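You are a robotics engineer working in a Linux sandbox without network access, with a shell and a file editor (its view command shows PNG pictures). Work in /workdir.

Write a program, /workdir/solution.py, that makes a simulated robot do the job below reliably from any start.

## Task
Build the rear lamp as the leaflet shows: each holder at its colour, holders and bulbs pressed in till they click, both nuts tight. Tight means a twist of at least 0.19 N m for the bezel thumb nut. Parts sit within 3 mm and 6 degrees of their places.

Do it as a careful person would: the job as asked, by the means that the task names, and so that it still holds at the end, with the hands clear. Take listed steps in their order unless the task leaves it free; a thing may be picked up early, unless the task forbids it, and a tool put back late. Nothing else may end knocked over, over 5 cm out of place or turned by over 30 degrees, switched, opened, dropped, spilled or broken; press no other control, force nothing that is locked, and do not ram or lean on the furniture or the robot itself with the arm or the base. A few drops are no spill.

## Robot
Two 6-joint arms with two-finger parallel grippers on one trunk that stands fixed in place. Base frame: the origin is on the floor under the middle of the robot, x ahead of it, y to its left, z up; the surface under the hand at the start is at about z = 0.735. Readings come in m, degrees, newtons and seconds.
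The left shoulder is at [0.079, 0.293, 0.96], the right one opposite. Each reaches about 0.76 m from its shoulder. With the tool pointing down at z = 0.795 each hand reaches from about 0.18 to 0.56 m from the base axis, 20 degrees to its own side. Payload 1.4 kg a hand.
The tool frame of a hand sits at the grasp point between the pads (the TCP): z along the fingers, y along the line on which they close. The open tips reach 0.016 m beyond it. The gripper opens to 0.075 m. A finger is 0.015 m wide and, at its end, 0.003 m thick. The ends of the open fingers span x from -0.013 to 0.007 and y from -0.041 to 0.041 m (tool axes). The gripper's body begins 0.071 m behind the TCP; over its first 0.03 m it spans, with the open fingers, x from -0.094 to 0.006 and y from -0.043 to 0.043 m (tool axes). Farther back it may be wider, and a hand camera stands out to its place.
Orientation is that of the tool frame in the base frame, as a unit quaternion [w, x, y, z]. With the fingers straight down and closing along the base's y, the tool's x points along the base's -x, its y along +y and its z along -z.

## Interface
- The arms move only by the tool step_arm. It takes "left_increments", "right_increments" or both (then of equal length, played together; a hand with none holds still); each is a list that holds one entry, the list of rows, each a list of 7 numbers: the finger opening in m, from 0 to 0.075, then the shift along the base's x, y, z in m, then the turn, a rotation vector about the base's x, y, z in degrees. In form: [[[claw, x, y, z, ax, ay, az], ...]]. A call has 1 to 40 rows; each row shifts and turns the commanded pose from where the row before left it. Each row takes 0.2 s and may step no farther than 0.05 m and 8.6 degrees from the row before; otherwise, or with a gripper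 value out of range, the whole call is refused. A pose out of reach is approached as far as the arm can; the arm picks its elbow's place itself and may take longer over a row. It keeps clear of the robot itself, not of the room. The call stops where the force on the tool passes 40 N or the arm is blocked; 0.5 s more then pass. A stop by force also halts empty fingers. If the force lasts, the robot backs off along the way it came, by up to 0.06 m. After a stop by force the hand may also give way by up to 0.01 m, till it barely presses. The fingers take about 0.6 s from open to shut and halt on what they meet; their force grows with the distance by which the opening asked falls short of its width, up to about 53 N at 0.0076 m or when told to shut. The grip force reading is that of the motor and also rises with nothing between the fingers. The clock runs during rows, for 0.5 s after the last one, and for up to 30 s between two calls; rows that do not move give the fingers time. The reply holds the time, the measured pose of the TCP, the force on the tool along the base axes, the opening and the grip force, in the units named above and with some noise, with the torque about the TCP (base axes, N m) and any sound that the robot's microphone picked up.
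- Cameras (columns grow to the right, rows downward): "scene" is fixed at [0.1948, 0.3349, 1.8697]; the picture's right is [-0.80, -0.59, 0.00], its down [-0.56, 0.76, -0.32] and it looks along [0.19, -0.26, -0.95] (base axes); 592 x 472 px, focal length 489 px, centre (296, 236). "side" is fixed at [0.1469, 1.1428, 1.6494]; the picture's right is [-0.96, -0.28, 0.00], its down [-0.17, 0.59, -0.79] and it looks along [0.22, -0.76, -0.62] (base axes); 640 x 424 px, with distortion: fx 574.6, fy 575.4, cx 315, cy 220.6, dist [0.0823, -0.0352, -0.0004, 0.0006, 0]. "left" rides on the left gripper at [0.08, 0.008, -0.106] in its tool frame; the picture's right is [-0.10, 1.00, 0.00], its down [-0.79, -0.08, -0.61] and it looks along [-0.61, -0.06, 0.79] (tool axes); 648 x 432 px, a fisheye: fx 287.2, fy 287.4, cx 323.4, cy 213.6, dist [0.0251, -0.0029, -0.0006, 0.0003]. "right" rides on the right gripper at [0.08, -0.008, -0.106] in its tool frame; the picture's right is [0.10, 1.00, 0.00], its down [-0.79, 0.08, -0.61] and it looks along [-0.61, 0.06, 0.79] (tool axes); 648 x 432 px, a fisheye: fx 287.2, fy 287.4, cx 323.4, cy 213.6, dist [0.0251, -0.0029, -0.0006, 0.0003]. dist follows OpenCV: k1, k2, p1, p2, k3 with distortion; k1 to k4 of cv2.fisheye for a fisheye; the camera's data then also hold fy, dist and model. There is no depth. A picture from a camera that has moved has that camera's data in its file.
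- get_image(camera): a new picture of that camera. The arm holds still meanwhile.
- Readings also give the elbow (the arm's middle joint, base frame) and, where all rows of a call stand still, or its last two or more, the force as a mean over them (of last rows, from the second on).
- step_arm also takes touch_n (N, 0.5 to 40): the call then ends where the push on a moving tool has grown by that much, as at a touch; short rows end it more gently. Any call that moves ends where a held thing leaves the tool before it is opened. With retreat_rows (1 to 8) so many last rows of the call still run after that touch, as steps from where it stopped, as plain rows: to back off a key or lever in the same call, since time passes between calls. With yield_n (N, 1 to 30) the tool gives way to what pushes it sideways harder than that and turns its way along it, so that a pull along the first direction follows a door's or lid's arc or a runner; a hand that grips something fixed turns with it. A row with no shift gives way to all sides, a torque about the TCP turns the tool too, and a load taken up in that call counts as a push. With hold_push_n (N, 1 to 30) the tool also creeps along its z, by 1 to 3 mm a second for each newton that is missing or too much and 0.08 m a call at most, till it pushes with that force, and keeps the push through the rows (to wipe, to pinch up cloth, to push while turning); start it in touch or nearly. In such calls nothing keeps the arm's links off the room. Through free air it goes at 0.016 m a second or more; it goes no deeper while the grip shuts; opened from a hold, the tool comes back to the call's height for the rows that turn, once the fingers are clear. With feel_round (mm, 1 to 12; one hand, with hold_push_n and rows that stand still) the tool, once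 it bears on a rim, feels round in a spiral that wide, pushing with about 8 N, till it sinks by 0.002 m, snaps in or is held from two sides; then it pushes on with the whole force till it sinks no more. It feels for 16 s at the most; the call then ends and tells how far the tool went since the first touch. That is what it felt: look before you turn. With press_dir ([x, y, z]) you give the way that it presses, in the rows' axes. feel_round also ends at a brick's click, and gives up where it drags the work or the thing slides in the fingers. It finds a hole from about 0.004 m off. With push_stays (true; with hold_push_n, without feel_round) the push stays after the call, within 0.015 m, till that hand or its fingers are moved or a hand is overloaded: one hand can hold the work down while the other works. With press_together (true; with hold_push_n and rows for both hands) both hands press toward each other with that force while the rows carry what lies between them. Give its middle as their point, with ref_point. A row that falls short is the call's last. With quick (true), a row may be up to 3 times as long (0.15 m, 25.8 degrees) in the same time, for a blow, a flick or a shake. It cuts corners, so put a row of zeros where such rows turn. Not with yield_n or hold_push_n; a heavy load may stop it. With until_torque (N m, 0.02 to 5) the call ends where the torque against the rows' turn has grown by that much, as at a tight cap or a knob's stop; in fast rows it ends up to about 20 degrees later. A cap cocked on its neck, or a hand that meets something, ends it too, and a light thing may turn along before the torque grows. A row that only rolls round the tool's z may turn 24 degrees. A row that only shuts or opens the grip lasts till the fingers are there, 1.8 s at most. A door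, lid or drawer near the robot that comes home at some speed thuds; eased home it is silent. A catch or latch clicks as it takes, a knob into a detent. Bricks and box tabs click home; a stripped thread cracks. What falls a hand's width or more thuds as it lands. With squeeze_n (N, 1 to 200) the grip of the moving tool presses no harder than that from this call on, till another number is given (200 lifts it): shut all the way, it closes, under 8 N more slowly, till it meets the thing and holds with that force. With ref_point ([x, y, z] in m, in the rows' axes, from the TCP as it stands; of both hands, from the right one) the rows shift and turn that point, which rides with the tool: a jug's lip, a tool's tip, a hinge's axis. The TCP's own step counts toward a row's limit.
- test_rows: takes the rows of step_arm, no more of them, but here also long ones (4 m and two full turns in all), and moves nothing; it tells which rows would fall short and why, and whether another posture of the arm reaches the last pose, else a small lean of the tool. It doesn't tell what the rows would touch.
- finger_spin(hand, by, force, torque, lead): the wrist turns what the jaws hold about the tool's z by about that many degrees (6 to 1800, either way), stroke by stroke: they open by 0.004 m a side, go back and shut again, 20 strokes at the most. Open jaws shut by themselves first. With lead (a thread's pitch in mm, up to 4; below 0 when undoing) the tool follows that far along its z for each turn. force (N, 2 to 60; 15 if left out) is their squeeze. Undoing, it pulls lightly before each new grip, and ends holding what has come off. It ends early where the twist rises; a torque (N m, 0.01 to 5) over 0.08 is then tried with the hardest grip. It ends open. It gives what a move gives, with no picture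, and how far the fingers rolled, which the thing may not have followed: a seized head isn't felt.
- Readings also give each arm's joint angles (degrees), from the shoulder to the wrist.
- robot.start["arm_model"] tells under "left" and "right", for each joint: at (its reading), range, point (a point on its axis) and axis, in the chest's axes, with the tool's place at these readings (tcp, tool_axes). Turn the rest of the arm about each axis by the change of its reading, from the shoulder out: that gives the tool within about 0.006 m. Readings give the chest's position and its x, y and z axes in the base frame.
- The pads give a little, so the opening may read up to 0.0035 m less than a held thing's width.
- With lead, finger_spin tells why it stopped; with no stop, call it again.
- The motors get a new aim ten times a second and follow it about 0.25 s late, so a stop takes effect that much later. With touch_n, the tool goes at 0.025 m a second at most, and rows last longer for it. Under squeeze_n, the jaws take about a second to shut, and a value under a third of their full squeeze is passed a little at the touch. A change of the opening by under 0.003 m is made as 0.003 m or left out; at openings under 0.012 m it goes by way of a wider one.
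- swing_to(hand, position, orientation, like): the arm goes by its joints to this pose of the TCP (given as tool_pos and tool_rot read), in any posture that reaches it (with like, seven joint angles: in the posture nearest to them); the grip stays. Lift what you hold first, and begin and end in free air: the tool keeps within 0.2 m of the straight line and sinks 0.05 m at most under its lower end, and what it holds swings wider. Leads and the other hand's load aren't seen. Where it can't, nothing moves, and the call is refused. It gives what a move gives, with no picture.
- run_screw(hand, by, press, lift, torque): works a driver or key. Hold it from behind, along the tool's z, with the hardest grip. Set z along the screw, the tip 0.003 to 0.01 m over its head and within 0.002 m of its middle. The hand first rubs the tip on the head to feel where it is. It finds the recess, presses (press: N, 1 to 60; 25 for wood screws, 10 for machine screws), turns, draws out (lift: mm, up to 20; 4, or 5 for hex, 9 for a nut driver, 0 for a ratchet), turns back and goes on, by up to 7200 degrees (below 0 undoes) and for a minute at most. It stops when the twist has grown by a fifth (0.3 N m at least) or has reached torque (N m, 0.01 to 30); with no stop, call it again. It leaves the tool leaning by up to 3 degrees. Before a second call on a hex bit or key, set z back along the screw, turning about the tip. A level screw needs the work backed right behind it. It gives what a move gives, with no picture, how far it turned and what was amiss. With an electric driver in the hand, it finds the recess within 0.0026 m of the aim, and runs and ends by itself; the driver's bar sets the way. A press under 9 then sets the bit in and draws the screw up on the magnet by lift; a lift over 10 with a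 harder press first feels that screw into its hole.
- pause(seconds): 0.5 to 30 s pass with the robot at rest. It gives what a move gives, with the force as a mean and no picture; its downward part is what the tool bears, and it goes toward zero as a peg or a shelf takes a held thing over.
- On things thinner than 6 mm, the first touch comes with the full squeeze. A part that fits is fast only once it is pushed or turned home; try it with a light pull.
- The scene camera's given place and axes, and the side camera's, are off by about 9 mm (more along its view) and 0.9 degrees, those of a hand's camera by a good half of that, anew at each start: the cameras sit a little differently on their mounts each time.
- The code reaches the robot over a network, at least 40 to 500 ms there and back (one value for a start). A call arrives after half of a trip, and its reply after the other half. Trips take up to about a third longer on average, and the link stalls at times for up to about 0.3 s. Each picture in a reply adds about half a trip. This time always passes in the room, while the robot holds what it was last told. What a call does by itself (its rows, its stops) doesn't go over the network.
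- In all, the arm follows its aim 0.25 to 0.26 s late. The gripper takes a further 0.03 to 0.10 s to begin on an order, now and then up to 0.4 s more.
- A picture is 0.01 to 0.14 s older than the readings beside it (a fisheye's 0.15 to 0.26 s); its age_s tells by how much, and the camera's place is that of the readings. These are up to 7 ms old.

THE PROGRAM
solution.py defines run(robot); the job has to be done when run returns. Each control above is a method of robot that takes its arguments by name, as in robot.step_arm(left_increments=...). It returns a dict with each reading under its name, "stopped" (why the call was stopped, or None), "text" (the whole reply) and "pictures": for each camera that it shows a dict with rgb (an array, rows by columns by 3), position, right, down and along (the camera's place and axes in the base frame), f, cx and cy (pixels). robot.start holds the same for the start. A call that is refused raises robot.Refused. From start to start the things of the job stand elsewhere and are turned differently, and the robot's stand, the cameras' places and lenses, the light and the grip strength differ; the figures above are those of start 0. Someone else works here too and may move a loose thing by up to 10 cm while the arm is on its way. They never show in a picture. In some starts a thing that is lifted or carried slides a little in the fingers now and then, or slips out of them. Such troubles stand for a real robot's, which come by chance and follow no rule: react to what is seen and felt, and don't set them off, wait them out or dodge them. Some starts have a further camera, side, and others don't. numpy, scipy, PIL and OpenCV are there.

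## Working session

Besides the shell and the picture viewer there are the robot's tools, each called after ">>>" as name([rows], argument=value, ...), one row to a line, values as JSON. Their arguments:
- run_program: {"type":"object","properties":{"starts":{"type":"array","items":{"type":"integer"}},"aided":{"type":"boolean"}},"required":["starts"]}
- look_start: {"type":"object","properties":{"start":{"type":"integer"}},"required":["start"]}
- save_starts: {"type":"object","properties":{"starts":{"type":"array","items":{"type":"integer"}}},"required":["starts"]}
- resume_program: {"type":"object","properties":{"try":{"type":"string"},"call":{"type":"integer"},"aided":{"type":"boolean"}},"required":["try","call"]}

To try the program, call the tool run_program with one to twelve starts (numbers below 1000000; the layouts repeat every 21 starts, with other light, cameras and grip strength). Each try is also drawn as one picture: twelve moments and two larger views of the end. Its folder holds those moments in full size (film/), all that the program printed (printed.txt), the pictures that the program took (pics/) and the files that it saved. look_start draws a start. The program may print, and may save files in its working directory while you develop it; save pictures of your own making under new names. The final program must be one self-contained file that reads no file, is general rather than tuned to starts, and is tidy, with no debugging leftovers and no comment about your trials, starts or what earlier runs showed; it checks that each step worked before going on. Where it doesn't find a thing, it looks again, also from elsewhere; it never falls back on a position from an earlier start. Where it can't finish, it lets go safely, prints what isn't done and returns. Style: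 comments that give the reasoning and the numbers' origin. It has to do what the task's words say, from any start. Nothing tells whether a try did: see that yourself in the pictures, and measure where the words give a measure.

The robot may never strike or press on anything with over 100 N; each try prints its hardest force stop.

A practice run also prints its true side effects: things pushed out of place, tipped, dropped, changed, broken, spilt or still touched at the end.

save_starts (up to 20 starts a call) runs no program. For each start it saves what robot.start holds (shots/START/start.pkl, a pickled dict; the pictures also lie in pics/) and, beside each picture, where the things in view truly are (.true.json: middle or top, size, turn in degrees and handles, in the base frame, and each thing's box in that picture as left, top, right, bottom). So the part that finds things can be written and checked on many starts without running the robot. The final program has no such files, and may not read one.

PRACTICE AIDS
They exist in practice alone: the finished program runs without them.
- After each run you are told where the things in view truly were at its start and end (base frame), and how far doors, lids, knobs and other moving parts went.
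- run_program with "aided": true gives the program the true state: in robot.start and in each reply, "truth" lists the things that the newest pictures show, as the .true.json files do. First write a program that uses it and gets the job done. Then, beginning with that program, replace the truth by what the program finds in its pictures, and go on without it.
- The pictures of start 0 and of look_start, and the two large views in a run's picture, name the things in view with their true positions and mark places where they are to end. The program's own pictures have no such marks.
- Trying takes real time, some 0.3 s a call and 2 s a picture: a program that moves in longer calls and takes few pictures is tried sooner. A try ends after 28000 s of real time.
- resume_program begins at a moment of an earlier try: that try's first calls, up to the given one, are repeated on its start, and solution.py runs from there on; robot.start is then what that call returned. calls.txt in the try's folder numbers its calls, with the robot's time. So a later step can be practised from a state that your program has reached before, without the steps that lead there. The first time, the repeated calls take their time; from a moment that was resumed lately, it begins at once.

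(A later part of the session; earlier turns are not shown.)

```bash
cd /workdir && ls && wc -l src/* && cat dev/build.py && cat src/p1_arm.py
```

```text
dev
pics
runs
shots
solution.py
src
start0
tmp
   240 src/p1_arm.py
   229 src/p2_view.py
   267 src/p3_shape.py
   145 src/p4_parts.py
   115 src/p5_find.py
   297 src/p5b_parts.py
   138 src/p6_rig.py
   309 src/p7_plan.py
   170 src/p8_eyes.py
   509 src/p9_job.py
  2419 total
"""build.py -> dev/S.py (with #D lines);  build.py dev -> also solution.py with the #D lines;  build.py final -> solution.py without"""
import glob,sys,re
def source(): return ''.join(open(f).read() for f in sorted(glob.glob('/workdir/src/p*.py')))
if __name__=='__main__':
    s=source();open('/workdir/dev/S.py','w').write(s)
    if sys.argv[1:]==['dev']: open('/workdir/solution.py','w').write(s.rstrip()+'\n')
    if sys.argv[1:]==['final']: open('/workdir/solution.py','w').write(re.sub(r'\n{4,}','\n\n\n',''.join(l for l in s.splitlines(True) if not l.rstrip().endswith('#D'))).rstrip()+'\n')
import cv2
import numpy as np
from scipy import ndimage
from scipy.spatial.transform import Rotation
import sys; sys.path.insert(0, "/workdir/dev"); import dbg; from dbg import log, snap, s6   #D

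MM = 0.001
DEG = np.pi / 180
EX, EY, EZ = np.eye(3)
TABLE = 0.735                       # height of the work top (task sheet)
HANDS = ("left", "right")
SIDE = {"left": 1.0, "right": -1.0}


class Trouble(Exception):
    """A step did not work; the caller looks again and retries, or gives up."""


class NoWay(Trouble):
    """No clear way was found for a move, so nothing has moved."""


class Missing(Trouble):
    """A thing was not found anywhere on the table."""


# ----------------------------------------------------------------------------------------------
# Geometry
# ----------------------------------------------------------------------------------------------

def unit(v):
    v = np.asarray(v, float)
    return v / (np.linalg.norm(v, axis=-1, keepdims=True) + 1e-12)


def turn(axis, angle):
    """Rotation matrices about the x (0), y (1) or z (2) axis, for an array of angles."""
    angle = np.asarray(angle, float)
    R = np.zeros(angle.shape + (3, 3))
    i, j = (axis + 1) % 3, (axis + 2) % 3
    R[..., axis, axis] = 1
    R[..., i, i] = R[..., j, j] = np.cos(angle)
    R[..., j, i] = np.sin(angle)
    R[..., i, j] = -np.sin(angle)
    return R


def expm(v):
    return Rotation.from_rotvec(v).as_matrix()


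def logm(R):
    return Rotation.from_matrix(R).as_rotvec()


def swing(a, b):
    """The shortest rotation that takes direction a to direction b."""
    axis = np.cross(a, b)
    if np.linalg.norm(axis) < 1e-9:
        axis = np.cross(a, EX if abs(a[0]) < 0.9 else EY)
    return expm(unit(axis) * angle_between(a, b))


def angle_between(a, b):
    return np.arctan2(np.linalg.norm(np.cross(a, b), axis=-1), np.sum(np.multiply(a, b), -1))


def wrap(angle):
    return (angle + np.pi) % (2 * np.pi) - np.pi


class Pose:
    """A rigid frame, or an array of them: origin p and axes as the columns of R."""

    def __init__(self, p=(0, 0, 0), R=np.eye(3)):
        self.p, self.R = np.array(p, float), np.array(R, float)

    def __matmul__(self, other):
        return Pose(self.p + (self.R @ other.p[..., None])[..., 0], self.R @ other.R)

    def __getitem__(self, index):
        return Pose(self.p[index], self.R[index])

    def inv(self):
        Rt = np.swapaxes(self.R, -1, -2)
        return Pose(-(Rt @ self.p[..., None])[..., 0], Rt)

    def out(self, points):
        """Points of this frame, in the outer frame."""
        points = np.asarray(points, float) @ np.swapaxes(self.R, -1, -2)
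        return points + (self.p if self.p.ndim == 1 else self.p[:, None])

    def into(self, points):
        return (np.asarray(points, float) - self.p) @ self.R

    def shifted(self, shift):
        return Pose(self.p + shift, self.R)

    def nudged(self, step):
        """Shifted by step[:3] and turned about its origin by step[3:], in outer axes."""
        return Pose(self.p + step[:3], expm(step[3:]) @ self.R)

    def minus(self, other):
        return np.r_[self.p - other.p, logm(self.R @ other.R.T)]

    @property
    def axis(self):
        return self.R[..., 2]

    @property
    def yaw(self):
        return np.arctan2(self.R[..., 1, 0], self.R[..., 0, 0])


def flat(x, y, z, yaw=0.0):
    return Pose([x, y, z], turn(2, yaw))


def grid(*axes):
    """Every combination of the given values, one to a row."""
    return np.stack(np.meshgrid(*axes, indexing="ij"), -1).reshape(-1, len(axes))


def span(half, step):
    n = int(round(half / step))
    return np.arange(-n, n + 1) * step


# ----------------------------------------------------------------------------------------------
# Arm: link lengths and ranges are those of robot.start["arm_model"], turned back to a square
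# posture. Both arms use the same signs here: yaw, three pitches, side swing, roll.
# ----------------------------------------------------------------------------------------------

SHOULDER_OUT, UPPER, FORE, FORE_SET, WRIST, HAND, CRANK = 0.02, 0.264, 0.245, 0.06, 0.074, 0.1663, 0.044
FORE_LENGTH, FORE_BEND = np.hypot(FORE, FORE_SET), np.arctan2(FORE_SET, FORE)
JOINT_LOW = np.array([-148, -88, 22, -88, -88, -118]) * DEG    # elbow: stay 8 degrees off straight
JOINT_HIGH = np.array([148, 118, 175, 88, 88, 118]) * DEG
DOWN = np.diag([-1.0, 1.0, -1.0])


def lean(heading, tilt):
    """Tool axes with a level closing line. The camera faces `heading`; a positive tilt swings
    the fingers that way and the camera down."""
    return turn(2, heading) @ turn(1, -np.asarray(tilt, float)) @ DOWN


class Arm:
    """Kinematics of one arm, and the map between what its motors read and where it truly is."""

    # Unknowns of the calibration: six joint zeros, shift and tilt of the shoulder, and the sag
    # of joints 2 to 5 (rad per N m of gravity torque).
    ERROR_MEAN = np.r_[0, 0.5, np.zeros(8), -1.0, 0.05, 0.04, 0.25, 0.27] * DEG
    ERROR_SD = np.r_[np.array([1, 1, 1, 3, 3, 2]) * DEG, [8 * MM] * 3, [0.7 * DEG] * 2,
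                     np.array([0.04, 0.04, 0.2, 0.15]) * DEG]
    PLAY = np.array([0, 0, 0, 0.12, 0.12, 0]) * DEG     # gear play, taken up by the hand's weight

    def __init__(self, hand):
        self.hand = hand
        self.base = np.array([0.06, 0.3 * SIDE[hand], 0.96])
        self.error = self.ERROR_MEAN.copy()
        self.table_tint = np.zeros(2)           # the table's colour to this arm's camera

    def chain(self, q):
        """Tool pose, and a point and the direction of each joint axis."""
        q = np.asarray(q, float)
        R1 = turn(2, q[..., 0])
        R2 = R1 @ turn(1, q[..., 1])
        R3 = R2 @ turn(1, q[..., 2] - np.pi / 2)
        R4 = R3 @ turn(1, q[..., 3] - np.pi / 2)
        R5 = R4 @ turn(0, q[..., 4])
        R = R5 @ turn(2, q[..., 5]) @ DOWN
        shoulder = self.base + R1[..., 0] * SHOULDER_OUT
        elbow = shoulder + R2[..., 2] * UPPER
        wrist = elbow + R3[..., 0] * FORE + R3[..., 2] * FORE_SET
        cross = wrist - R4[..., 2] * WRIST
        tcp = cross + R[..., 0] * CRANK + R[..., 2] * HAND
        points = np.stack([self.base + 0 * tcp, shoulder, elbow, wrist, cross, cross], -2)
        axes = np.stack([R1[..., 2], R1[..., 1], R1[..., 1], R1[..., 1], R4[..., 0], R5[..., 2]], -2)
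        return Pose(tcp, R), points, axes

    def forward(self, q):
        return self.chain(q)[0]

    def inverse(self, pose):
        """Joint angles for a tool pose. The last two axes cross in the arm's upright plane,
        which gives the first joint; the rest is a plane two-link problem."""
        w = pose.p - pose.R[..., 0] * CRANK - pose.R[..., 2] * HAND - self.base
        yaw = np.arctan2(w[..., 1], w[..., 0])
        M = turn(2, -yaw) @ pose.R @ DOWN
        pitch = np.arctan2(M[..., 0, 2], M[..., 2, 2])
        r = np.hypot(w[..., 0], w[..., 1]) - SHOULDER_OUT + WRIST * np.sin(pitch)
        z = w[..., 2] + WRIST * np.cos(pitch)
        bend = np.arccos(np.clip((r * r + z * z - UPPER ** 2 - FORE_LENGTH ** 2) / (2 * UPPER * FORE_LENGTH), -1, 1))
        lift = np.arctan2(r, z) - np.arctan2(FORE_LENGTH * np.sin(bend), UPPER + FORE_LENGTH * np.cos(bend))
        elbow = bend + FORE_BEND
        return np.stack([yaw, lift, elbow, pitch + np.pi - lift - elbow,
                         -np.arcsin(np.clip(M[..., 1, 2], -1, 1)), np.arctan2(M[..., 1, 0], M[..., 1, 1])], -1)

    def gravity(self, q):
        """Rough gravity torques (N m); only their shape matters, the calibration scales them."""
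        tool, points, axes = self.chain(q)
        middles = [(points[..., j, :] + points[..., j + 1, :]) / 2 for j in (1, 2, 3)]
        middles += [points[..., 4, :] + tool.axis * 0.02, points[..., 4, :] + tool.axis * 0.09 + tool.R[..., 0] * 0.01]
        torque = np.zeros(np.shape(q))
        for link, (middle, kg) in enumerate(zip(middles, (1.2, 0.9, 0.45, 0.4, 0.55)), 1):
            moment = np.cross(middle[..., None, :] - points, -9.81 * kg * EZ)
            torque[..., :link + 1] += np.sum(moment * axes, -1)[..., :link + 1]
        return torque

    def bend(self, q, error):
        torque = self.gravity(q)
        return error[:6] + np.r_[0, error[11:15], 0] * torque + self.PLAY * np.tanh(torque / 0.05)

    def stand(self, error):
        R = expm(np.r_[error[9:11], 0])
        return Pose(self.base + error[6:9] - R @ self.base, R)

    def true_pose(self, q, error=None):
        """Where the tool is when the motors read q."""
        error = self.error if error is None else error
        return self.stand(error) @ self.forward(q + self.bend(q, error))

    def joints_for(self, pose):
        """The motor readings at which the tool truly is at this pose."""
        q = self.inverse(self.stand(self.error).inv() @ pose)
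        return q - self.bend(q - self.error[:6], self.error)

    def slack(self, pose):
        """Angle left to the nearest joint limit at this pose; negative when out of reach."""
        q = self.joints_for(pose)
        straight = q[..., 2] + self.error[2] < JOINT_LOW[2]
        return np.where(straight, -1.0, np.minimum(q - JOINT_LOW, JOINT_HIGH - q).min(-1))

    def bearing(self, point):
        return np.arctan2(point[..., 1] - self.base[1], point[..., 0] - self.base[0])

    def distance(self, point):
        return np.linalg.norm((point - self.base)[..., :2], axis=-1)
```

```bash
cd /workdir && cat src/p2_view.py src/p3_shape.py
```

```text
# ----------------------------------------------------------------------------------------------
# Hand-camera pictures
# ----------------------------------------------------------------------------------------------

# Corners of a finger in the tool frame, y counted from its pad, measured from hand-camera
# pictures at several openings: tip inside, tip outside, knee, shoulder, heel of the tip, and a
# point far up the sloping back edge.
FINGER = np.array([[6.02, 0, 15.3], [6.66, 2.63, 15.5], [6.67, 7.49, -11.8], [6.65, 24.77, -53.2],
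                   [-6.74, -0.26, 13.7], [-54.55, 2.43, -41.2]]) * MM
FINGER_EDGES = ((0, 1, 2), (1, 2, 8), (2, 3, 12), (0, 4, 3), (4, 5, 16))     # from, to, samples
# The camera's place on the tool as the robot reckons it (from its own readings).
RECKONED_MOUNT = {"left": Pose([0.07946, 0.00917, -0.10595], expm([-0.4970, -0.5474, 1.6011])),
                  "right": Pose([0.07939, -0.00734, -0.10680], expm([-0.5340, -0.4838, 1.4151]))}


GAMMA = 2.2


def sample(image, uv, how=cv2.INTER_LINEAR):
    """Image values at an array of pixel positions."""
    shape, n = uv.shape[:-1], uv[..., 0].size
    rows = -(-max(n, 1) // 1024)                  # cv2.remap takes only so many rows and columns
    where = np.zeros((rows * 1024, 2), np.float32)
    where[:n] = uv.reshape(-1, 2)
    values = cv2.remap(image, where.reshape(rows, 1024, 2), None, how, borderMode=cv2.BORDER_REPLICATE)
    return values.reshape(rows * 1024, -1)[:n].reshape(shape + image.shape[2:])


def brightest(rgb):
    return np.maximum(np.maximum(rgb[..., 0], rgb[..., 1]), rgb[..., 2])


def tint(rgb):
    """Colour without brightness: the logarithms of red and of blue against green."""
    log = np.log(rgb + 0.02)
    return np.stack([log[..., 0] - log[..., 1], log[..., 2] - log[..., 1]], -1)


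class View:
    """One fisheye picture with the poses of its camera and of the tool that carries it."""

    def __init__(self, picture, arm, mount, opening):
        self.arm, self.mount, self.opening = arm, mount, opening
        self.rgb = picture["rgb"]
        self.focal = np.array([picture["f"], picture.get("fy", picture["f"])])
        self.centre = np.array([picture["cx"], picture["cy"]])
        self.dist = np.array(picture["dist"], float)
        u, _, vt = np.linalg.svd(np.array([picture["right"], picture["down"], picture["along"]], float).T)
        self.q = arm.inverse(Pose(picture["position"], u @ vt) @ RECKONED_MOUNT[arm.hand].inv())
        self.cache = {}
        self.put(self.reckoned())

    def reckoned(self, change=0.0):
        """The tool's pose by the arm's error model."""
        return self.arm.true_pose(self.q, self.arm.error + change)

    def put(self, tool):
        self.tool, self.camera = tool, tool @ self.mount

    def pixel(self, local):
        """Pixels of points given in the camera's own frame (OpenCV's fisheye model)."""
        r = np.hypot(local[..., 0], local[..., 1]) + 1e-12
        angle = np.arctan2(r, local[..., 2])
        bent = angle * (1 + angle ** 2 * np.polyval(self.dist[::-1], angle ** 2))
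        return local[..., :2] * (bent / r)[..., None] * self.focal + self.centre

    def project(self, points):
        return self.pixel(self.camera.into(points))

    def ray(self, uv):
        d = (uv - self.centre) / self.focal
        angle = bent = np.linalg.norm(d, axis=-1) + 1e-12
        for _ in range(5):
            angle = bent / (1 + angle ** 2 * np.polyval(self.dist[::-1], angle ** 2))
        return np.concatenate([d * (np.sin(angle) / bent)[..., None], np.cos(angle)[..., None]], -1) @ self.camera.R.T

    def on_level(self, uv, z):
        d = self.ray(uv)
        return self.camera.p + d * ((z - self.camera.p[2]) / np.minimum(d[..., 2], -1e-3))[..., None]

    def in_picture(self, points, border=6):
        uv = self.project(points)
        size = np.array(self.rgb.shape[1::-1])
        disc = np.linalg.norm(uv - self.centre, axis=-1) < 0.485 * size[0] - border      # the lens's round image
        return disc & np.all((uv > border) & (uv < size - 1 - border), -1)

    def behind_hand(self, points, margin=1.5 * MM):
        """Whether the sight line passes the gripper's front face or a finger's inner face."""
        eye = self.mount.p
        d = self.tool.into(points) - eye
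        half = self.opening / 2
        with np.errstate(divide="ignore", invalid="ignore"):
            t = (FINGER[1, 0] - eye[0]) / d[..., 0]
            y, z = np.abs(eye[1] + t * d[..., 1]) - half, eye[2] + t * d[..., 2]
            thick = np.interp(-z, [-FINGER[1, 2], -FINGER[2, 2], -FINGER[3, 2], 0.062], [*FINGER[1:4, 1], 0.029])
            finger = (y > -margin) & (y < thick + margin) & (z < FINGER[1, 2] + margin)
            body = (z < -0.057 + margin) & (y + half < np.maximum(0.05, half + 0.032))
            hidden = (t > 0) & (t < 1) & (finger | body)
            t = (np.sign(d[..., 1]) * max(half - margin / 2, 0) - eye[1]) / d[..., 1]
            x, z = eye[0] + t * d[..., 0], eye[2] + t * d[..., 2]
            back = np.interp(-z, [-FINGER[4, 2], 0.08], [FINGER[4, 0], -0.088])
            hidden |= (t > 0) & (t < 1) & (x < FINGER[1, 0]) & (x > back - margin) & (z < FINGER[1, 2] + margin)
        return hidden

    def sees(self, points, margin=1.5 * MM):
        return self.in_picture(points) & ~self.behind_hand(points, margin)

    def open_pixels(self):
        """Mask of the pixels that show the room, not the hand or the lens's rim."""
        if "open" not in self.cache:
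            rows, cols = self.rgb.shape[:2]
            far = self.camera.p + 0.3 * self.ray(grid(np.arange(0, rows, 2) + 0.5, np.arange(0, cols, 2) + 0.5)[:, ::-1])
            self.cache["open"] = np.kron(self.sees(far).reshape(rows // 2, -1), np.ones((2, 2))).astype(np.uint8)
        return self.cache["open"]

    def colours(self):
        """Each pixel's tint and (logarithm of) brightness against the table's, which takes out
        the camera's colour cast and exposure."""
        tints, light = self.tints(), np.log(brightest(self.smooth()) + 0.02)
        table = (np.linalg.norm(tints, axis=-1) < 0.06) & (self.open_pixels() > 0)
        return np.dstack([tints, light - np.median(light[table] if table.sum() > 500 else light)])

    def tints(self):
        return tint(self.smooth()) - np.float32(self.arm.table_tint)

    def smooth(self):
        return cv2.GaussianBlur(self.rgb.astype(np.float32) / 255, (0, 0), 0.7)

    @property
    def linear(self):
        """The picture in units of light, where blur does not shift an edge."""
        if "linear" not in self.cache:
            self.cache["linear"] = cv2.GaussianBlur((self.rgb.astype(np.float32) / 255) ** GAMMA, (0, 0), 0.7)
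        return self.cache["linear"]

    def across(self, points, tangents):
        """Pixels of edge points, and the unit normals of those edges in the picture."""
        uv = self.project(points)
        t = unit(self.project(points + 1e-4 * unit(tangents)) - uv)
        return uv, np.stack([t[:, 1], -t[:, 0]], -1)

    def find_edges(self, uv, normal, reach):
        """Offset (pixels, along the normal) and contrast of the best edge near each point."""
        s = span(reach + 1.5, 0.5)
        side = np.stack([-normal[:, 1], normal[:, 0]], -1)[:, None]
        line = uv[:, None] + s[:, None] * normal[:, None]
        colour = sample(self.linear, np.stack([line - 1.2 * side, line, line + 1.2 * side]), cv2.INTER_CUBIC).mean(0)
        slope = np.linalg.norm(colour[:, 4:] - colour[:, :-4], axis=-1) / 2
        contrast = slope / (0.1 + GAMMA * brightest(colour[:, 2:-2]))         # the same in sun and shade
        s = s[2:-2]
        peak = (slope[:, 1:-1] >= slope[:, :-2]) & (slope[:, 1:-1] > slope[:, 2:])
        merit = peak * np.sqrt(contrast[:, 1:-1]) * np.exp(-0.5 * (s[1:-1] / (0.6 * reach)) ** 2)
        k, rows = merit.argmax(1) + 1, np.arange(len(uv))
        a, b, c = slope[rows, k - 1], slope[rows, k], slope[rows, k + 1]
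        offset = s[k] + np.clip(0.25 * (a - c) / np.minimum(a - 2 * b + c, -1e-9), -0.5, 0.5)
        return offset, contrast[rows, k] * (merit.max(1) > 0)

    def edge_maps(self):
        """For 8 edge directions, how clearly each pixel lies near such an edge (0 to 1)."""
        if "edges" not in self.cache:
            image = cv2.GaussianBlur(self.smooth(), (0, 0), 0.8)
            scale = 8 * (0.15 + brightest(image)[..., None])
            gx, gy = cv2.Sobel(image, -1, 1, 0) / scale, cv2.Sobel(image, -1, 0, 1) / scale
            xx, xy, yy = (cv2.GaussianBlur((a * b) @ np.ones(3, np.float32), (0, 0), 0.8) for a, b in ((gx, gx), (gx, gy), (gy, gy)))
            maps = []
            for angle in np.arange(8) * np.pi / 8:
                along = (xx - yy) * np.float32(np.cos(2 * angle)) + 2 * xy * np.float32(np.sin(2 * angle))
                clear = np.maximum(along, 0) ** 2 / ((xx + yy + 1e-9) * (xx + yy + 0.03 ** 2))
                maps.append(cv2.GaussianBlur(clear, (0, 0), 0.7))
            self.cache["edges"] = (np.stack(maps) * 255).astype(np.uint8)
        return self.cache["edges"]

    def edge_support(self, uv, normal):
        maps = self.edge_maps()
        way = np.round(np.arctan2(normal[..., 1], normal[..., 0]) * 8 / np.pi).astype(int) % 8
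        col = np.clip(uv[..., 0] + 0.5, 0, maps.shape[2] - 1).astype(int)
        row = np.clip(uv[..., 1] + 0.5, 0, maps.shape[1] - 1).astype(int)
        return maps[way, row, col] / np.float32(255)


def finger_outline(opening):
    """Points and tangents of both fingers' outline in the tool frame."""
    points, tangents = [], []
    for a, b, n in FINGER_EDGES[:5 if opening > 0.035 else 3]:      # nearly shut, the back edges are hidden
        points.append(np.linspace(FINGER[a], FINGER[b], n + 2)[1:-1] + EY * opening / 2)
        tangents.append(np.tile(FINGER[b] - FINGER[a], (n, 1)))
    points, tangents, mirror = np.concatenate(points), np.concatenate(tangents), [1, -1, 1]
    return np.r_[points, points * mirror], np.r_[tangents, tangents * mirror]


def edge_weight(offset, contrast, reach):
    """Faint edges and edges far from the model count less; a clear one is good to 0.4 px."""
    return np.clip(contrast / 0.05, 0, 1) ** 2 / (1 + (offset / (0.25 * reach)) ** 2) ** 2 / 0.4 ** 2


def pose_jacobian(view, points, uv, normal, origin):
    """How edge points move along their normals (pixels) as their body shifts and turns."""
    J = np.stack([np.sum((view.project(points + 1e-6 * e) - uv) * normal, -1) / 1e-6 for e in np.eye(3)], -1)
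    return np.c_[J, np.cross(points - origin, J)]


def calibrate_mount(views):
    """The camera's true place on the tool, from the fingers' outline at several openings.
    The task sheet puts it about 5 mm and half a degree off the reckoned one."""
    reckoned = RECKONED_MOUNT[views[0].arm.hand]
    shifts = grid(span(0.018, 0.001), span(0.018, 0.001), span(0.024, 0.002)) @ reckoned.R.T
    support = np.zeros(len(shifts))
    for view in views:
        view.mount = reckoned
        view.put(Pose())
        points, tangents = (a[::2] for a in finger_outline(view.opening))
        support += view.edge_support(view.project(points - shifts[:, None]), view.across(points, tangents)[1]).mean(1)
    hand = Pose(-shifts[support.argmax()])             # moving the hand is the same as moving the camera back
    centre = Pose(reckoned.p)
    prior = np.r_[[6 * MM] * 3, [0.4 * DEG] * 3] ** -2.0
    for reach in (4, 4, 3, 2, 2, 2):
        H, b, found = np.diag(prior), -prior * (hand @ centre).minus(centre), []
        for view in views:
            points, tangents = finger_outline(view.opening)
            points = hand.out(points)
            uv, normal = view.across(points, tangents)
            offset, contrast = view.find_edges(uv, normal, reach)
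            J, w = pose_jacobian(view, points, uv, normal, hand.out(centre.p)), edge_weight(offset, contrast, reach)
            H, b = H + J.T @ (J * w[:, None]), b + J.T @ (w * offset)
            found.append((np.abs(offset) < 0.7) & (contrast > 0.03))
        hand = (hand @ centre).nudged(np.linalg.solve(H, b)) @ centre.inv()
    return hand.inv() @ reckoned, np.concatenate(found).mean()


# ----------------------------------------------------------------------------------------------
# Shapes: solids give distances (for clearance and for hidden edges), edges are what is fitted
# to the pictures. They are written in millimetres.
# ----------------------------------------------------------------------------------------------

class Box:
    def __init__(self, xs, ys, zs, R=None):
        limits = np.array([xs, ys, zs], float) * MM
        self.centre, self.half, self.R = limits.mean(1), np.ptp(limits, axis=1) / 2, R

    def distance(self, points):
        points = points if self.R is None else points @ self.R
        x, y, z = (np.abs(points[..., i] - self.centre[i]) - self.half[i] for i in range(3))
        return np.sqrt(sum(np.maximum(d, 0) ** 2 for d in (x, y, z))) + np.minimum(np.maximum(np.maximum(x, y), z), 0)

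    def met_by(self, eye, rays):
        eye, rays = (eye, rays) if self.R is None else (eye @ self.R, rays @ self.R)
        ends = (self.centre - eye + np.array([[-1], [1]]) * (self.half + MM))[..., None] / (rays.T + 1e-12)
        return np.maximum(ends.min(0).max(0), 0) < ends.max(0).min(0)


class Rod:
    """An upright cylinder."""

    def __init__(self, radius, zs, x=0, y=0):
        self.centre, self.radius, self.half = np.array([x, y, np.mean(zs)]) * MM, radius * MM, np.ptp(zs) / 2 * MM

    def distance(self, points):
        x, y, z = (points[..., i] - self.centre[i] for i in range(3))
        r, z = np.sqrt(x * x + y * y) - self.radius, np.abs(z) - self.half
        return np.sqrt(np.maximum(r, 0) ** 2 + np.maximum(z, 0) ** 2) + np.minimum(np.maximum(r, z), 0)


class Turned:
    """A solid of revolution about z, from the (radius, height) corners of its section."""
    CELL, RIM = 0.2 * MM, 60 * MM

    def __init__(self, section):
        self.section = np.array(section, float) * MM
        self.low = self.section[:, 1].min() - self.RIM
        inside = np.zeros((int(np.ptp(self.section[:, 1]) / self.CELL + 2 * self.RIM / self.CELL),
                           int((self.section[:, 0].max() + self.RIM) / self.CELL)), np.uint8)
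        cv2.fillPoly(inside, [np.round((self.section - [0, self.low]) / self.CELL).astype(np.int32)], 1)
        self.table = (cv2.distanceTransform(1 - inside, cv2.DIST_L2, cv2.DIST_MASK_PRECISE)
                      - np.maximum(cv2.distanceTransform(inside, cv2.DIST_L2, cv2.DIST_MASK_PRECISE) - 1, 0)) * self.CELL

    def distance(self, points):
        col = np.minimum(np.hypot(points[..., 0], points[..., 1]) / self.CELL + 0.5, self.table.shape[1] - 1)
        row = np.clip((points[..., 2] - self.low) / self.CELL + 0.5, 0, self.table.shape[0] - 1)
        return self.table[row.astype(int), col.astype(int)]


class Line:
    def __init__(self, a, b, step=4):
        a, b = np.array(a, float), np.array(b, float)
        n = max(2, int(np.linalg.norm(b - a) / step))
        self.points = (a + (np.arange(n)[:, None] + 0.5) / n * (b - a)) * MM
        self.tangents = np.tile(unit(b - a), (n, 1))

    def seen_from(self, eye):
        return self.points, self.tangents


class Circle(Line):
    def __init__(self, radius, z, x=0, y=0):
        R = turn(2, np.linspace(0, 2 * np.pi, int(np.clip(2.5 * radius, 12, 40)), endpoint=False))
        self.points, self.tangents = (R[..., 0] * radius + [x, y, z]) * MM, R[..., 1]


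class Wall:
    """The two outlines of a cylinder or cone between two (radius, height) pairs."""

    def __init__(self, a, b, x=0, y=0):
        self.a, self.b, self.centre = np.array(a, float) * MM, np.array(b, float) * MM, np.array([x, y, 0]) * MM
        n = max(3, int(np.linalg.norm(self.b - self.a) / (2 * MM)))
        self.along = (np.arange(n)[:, None] + 1) / (n + 1)

    def seen_from(self, eye):
        eye = eye - self.centre
        (r, z), (dr, dz) = self.a, self.b - self.a
        graze = (r + dr / dz * (eye[2] - z)) / (np.hypot(eye[0], eye[1]) + 1e-9)
        if abs(graze) > 0.95:                             # seen end-on, it has no outline
            return np.zeros((0, 3)), np.zeros((0, 3))
        points, tangents = [], []
        for side in (1, -1):
            out = turn(2, np.arctan2(eye[1], eye[0]) + side * np.arccos(graze))[:, 0]
            step = out * dr + EZ * dz
            points.append(self.centre + out * r + EZ * z + self.along * step)
            tangents.append(np.tile(side * unit(step), (len(self.along), 1)))
        return np.concatenate(points), np.concatenate(tangents)


class Ball:
    """The outline of a sphere on the z axis, above a given height."""

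    def __init__(self, radius, z, above):
        self.radius, self.centre, self.above = radius * MM, EZ * z * MM, above * MM

    def seen_from(self, eye):
        toward, near = unit(eye - self.centre), self.radius / np.linalg.norm(eye - self.centre)
        R = swing(EZ, toward) @ turn(2, np.linspace(0, 2 * np.pi, 36, endpoint=False))
        points = self.centre + self.radius * (toward * near + R[..., 0] * np.sqrt(1 - near ** 2))
        keep = points[:, 2] > self.above
        return points[keep], R[keep, :, 1]


class Bevel:
    """A chamfered top edge: its upper crease shows from outside, its lower one from across the top."""

    def __init__(self, a, b, z, size):
        self.corner, self.out = np.r_[a, z] * MM, np.cross(unit(np.r_[np.subtract(b, a), 0]), EZ)
        self.near = Line(np.r_[a, z] - size * self.out, np.r_[b, z] - size * self.out, 6)
        self.far = Line(np.r_[a, z - size], np.r_[b, z - size], 6)

    def seen_from(self, eye):
        return (self.near if (eye - self.corner) @ self.out > 0 else self.far).seen_from(eye)


def corners(xs, ys):
    return [(xs[0], ys[0]), (xs[1], ys[0]), (xs[1], ys[1]), (xs[0], ys[1])]


def sides(points):
    return zip(points, points[1:] + points[:1])


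def outline(points, z, step=4):
    return [Line([*a, z], [*b, z], step) for a, b in sides(points)]


class Shape:
    def __init__(self, solids, edges, holes=(), grey=False):
        self.solids, self.edges, self.holes, self.grey = solids, edges, holes, grey
        points = np.concatenate([edge.seen_from(np.array([0.3, 0, 0]))[0] for edge in edges])
        self.middle = (points.min(0) + points.max(0)) / 2
        self.radius = np.linalg.norm(points - self.middle, axis=1).max() + 3 * MM
        self.skin = np.r_[points[::3], points[::3] * [1, 1, 0]]      # stands for the shape while it is carried

    def distance(self, points):
        d = np.array(np.min([solid.distance(points) for solid in self.solids], 0))
        near = d < 3 * MM
        if self.holes and near.any():
            d[near] = np.max([d[near]] + [-hole.distance(points[near]) for hole in self.holes], 0)
        return d

    def seen_from(self, eye):
        """Points and tangents of all edges, hidden or not, and the edge that each belongs to."""
        parts = [edge.seen_from(eye) for edge in self.edges]
        return (np.concatenate([p for p, _ in parts]), np.concatenate([t for _, t in parts]),
                np.repeat(np.arange(len(parts)), [len(p) for p, _ in parts]))


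class Body:
    """A shape at a pose. `expect` states what is known of the pose before looking."""
    SIGHT_STEPS = np.r_[np.arange(1, 24), np.arange(24, 90, 3)] * MM

    def __init__(self, shape, pose):
        self.shape, self.pose, self.skin = shape, pose, shape.skin
        self.place = None                # its pose in the housing's frame, once it has been put in
        self.expect([10 * MM] * 3, [10 * DEG] * 3)

    def expect(self, shift_sd, turn_sd, axes=np.eye(3)):
        both = np.kron(np.eye(2), axes)
        self.guess, self.stiffness = self.pose, both * np.r_[shift_sd, turn_sd] ** -2.0 @ both.T
        return self

    def expect_level(self, shift_sd, yaw_sd):
        return self.expect([shift_sd, shift_sd, 0.02 * MM], [0.01 * DEG, 0.01 * DEG, yaw_sd])

    @property
    def middle(self):
        return self.pose.out(self.shape.middle)

    def distance(self, points):
        return self.shape.distance(self.pose.into(points))

    def hides(self, points, eye):
        """Whether the sight lines from the points to the eye pass through this body."""
        toward, gap = unit(eye - points), self.middle - points
        nearest = np.clip(np.sum(gap * toward, -1), 0, self.SIGHT_STEPS[-1])[:, None]
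        hidden = np.linalg.norm(gap - nearest * toward, axis=-1) < self.shape.radius
        if hidden.any():
            path = points[hidden, None] + self.SIGHT_STEPS[:, None] * toward[hidden, None]
            hidden[hidden] = self.distance(path).min(1) < -0.25 * MM
        return hidden

    def visible_edges(self, view, others=()):
        """Edge points and tangents (own frame) and edge numbers that show in the view."""
        eye = view.camera.p
        local, tangents, number = self.shape.seen_from(self.pose.into(eye))
        points = self.pose.out(local)
        keep = view.sees(points) & (np.linalg.norm(points - eye, axis=1) < FARTHEST)
        for body in [self, *(other for other in others if other is not self)]:
            if keep.any():
                keep[keep] = ~body.hides(points[keep], eye)
        return local[keep], tangents[keep], number[keep]


FARTHEST = 0.45                 # beyond this a pixel is over 1.5 mm wide, and edges run together
VIEW_SD = np.r_[[1 * MM] * 3, [0.2 * DEG] * 3]        # what the arm's error model leaves unexplained
EDGE_BIAS = 0.3                 # pixels by which blur shifts a whole edge toward its dark side


def edge_sightings(views, bodies, others=()):
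    """A function that measures the bodies' edges in the views, for `adjust`."""
    shown = [(view, body, body.visible_edges(view, [*bodies, *others])) for view in views for body in bodies]

    def measure(reach):
        for view, body, (local, tangents, number) in shown:
            if len(local) >= 4:
                points = body.pose.out(local)
                uv, normal = view.across(points, tangents @ body.pose.R.T)
                offset, contrast = view.find_edges(uv, normal, reach)
                yield view, body, points, uv, normal, offset, edge_weight(offset, contrast, reach), number
    return measure


def adjust(views, bodies, measure, reaches, view_sd=VIEW_SD, arms=()):
    """Least-squares fit of the bodies' poses to what is measured in the views. Each view may
    leave the pose that its arm's model gives by view_sd, and the errors of `arms` are fitted too."""
    slot = {id(x): slice(6 * i, 6 * i + 6) for i, x in enumerate([*views, *bodies])}
    n, k = 6 * len(slot), len(Arm.ERROR_SD)
    slot.update({id(arm): slice(n + k * i, n + k * i + k) for i, arm in enumerate(arms)})
    n += k * len(arms)
    for reach in reaches:
        H, b = np.zeros((n, n)), np.zeros(n)
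        priors = [(body, body.stiffness, body.guess.minus(body.pose)) for body in bodies]
        for x, stiffness, off in priors + [(arm, np.diag(Arm.ERROR_SD ** -2.0), Arm.ERROR_MEAN - arm.error) for arm in arms]:
            H[slot[id(x)], slot[id(x)]], b[slot[id(x)]] = stiffness, stiffness @ off
        for view in views:
            A, model = np.zeros((6, n)), view.reckoned()
            A[:, slot[id(view)]] = np.eye(6)
            if view.arm in arms:
                A[:, slot[id(view.arm)]] = np.transpose([model.minus(view.reckoned(d)) for d in 1e-6 * np.eye(k)]) / 1e-6
            A, off = A / view_sd[:, None], model.minus(view.tool) / view_sd
            trust = 1 / (1 + off @ off / 40)
            H, b = H + trust * A.T @ A, b + trust * A.T @ off
        for view, body, points, uv, normal, offset, weight, number in measure(reach):
            J = pose_jacobian(view, points, uv, normal, body.pose.p)
            J = np.c_[J, -J[:, :3], -np.cross(points - view.tool.p, J[:, :3]), offset]
            sums = (number == np.unique(number)[:, None]) * weight           # each edge's bias is left open
            shared = sums @ J
            M = J.T @ (J * weight[:, None]) - shared.T @ (shared / (sums.sum(1) + EDGE_BIAS ** -2)[:, None])
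            where = np.r_[slot[id(body)], slot[id(view)]]
            H[np.ix_(where, where)] += M[:12, :12]
            b[where] += M[:12, 12]
        change = np.linalg.solve(H, b)
        for view in views:
            view.put(view.tool.nudged(change[slot[id(view)]]))
        for body in bodies:
            body.pose = body.pose.nudged(change[slot[id(body)]])
        for arm in arms:
            arm.error = arm.error + change[slot[id(arm)]]


def fit(views, bodies, others=(), reaches=(4, 3, 2), **options):
    for reach in reaches:
        adjust(views, bodies, edge_sightings(views, bodies, others), (reach, reach), **options)


def agreement(views, body, others=()):
    """Share of the body's visible edge points that have an edge within a pixel, and their number."""
    found = [weight * 0.4 ** 2 * (1 + (offset / 0.625) ** 2) ** 2 * (np.abs(offset) < 1)
             for *_, offset, weight, _ in edge_sightings(views, [body], others)(2.5)]
    return (np.concatenate(found).mean(), sum(map(len, found))) if found else (0.0, 0)
```

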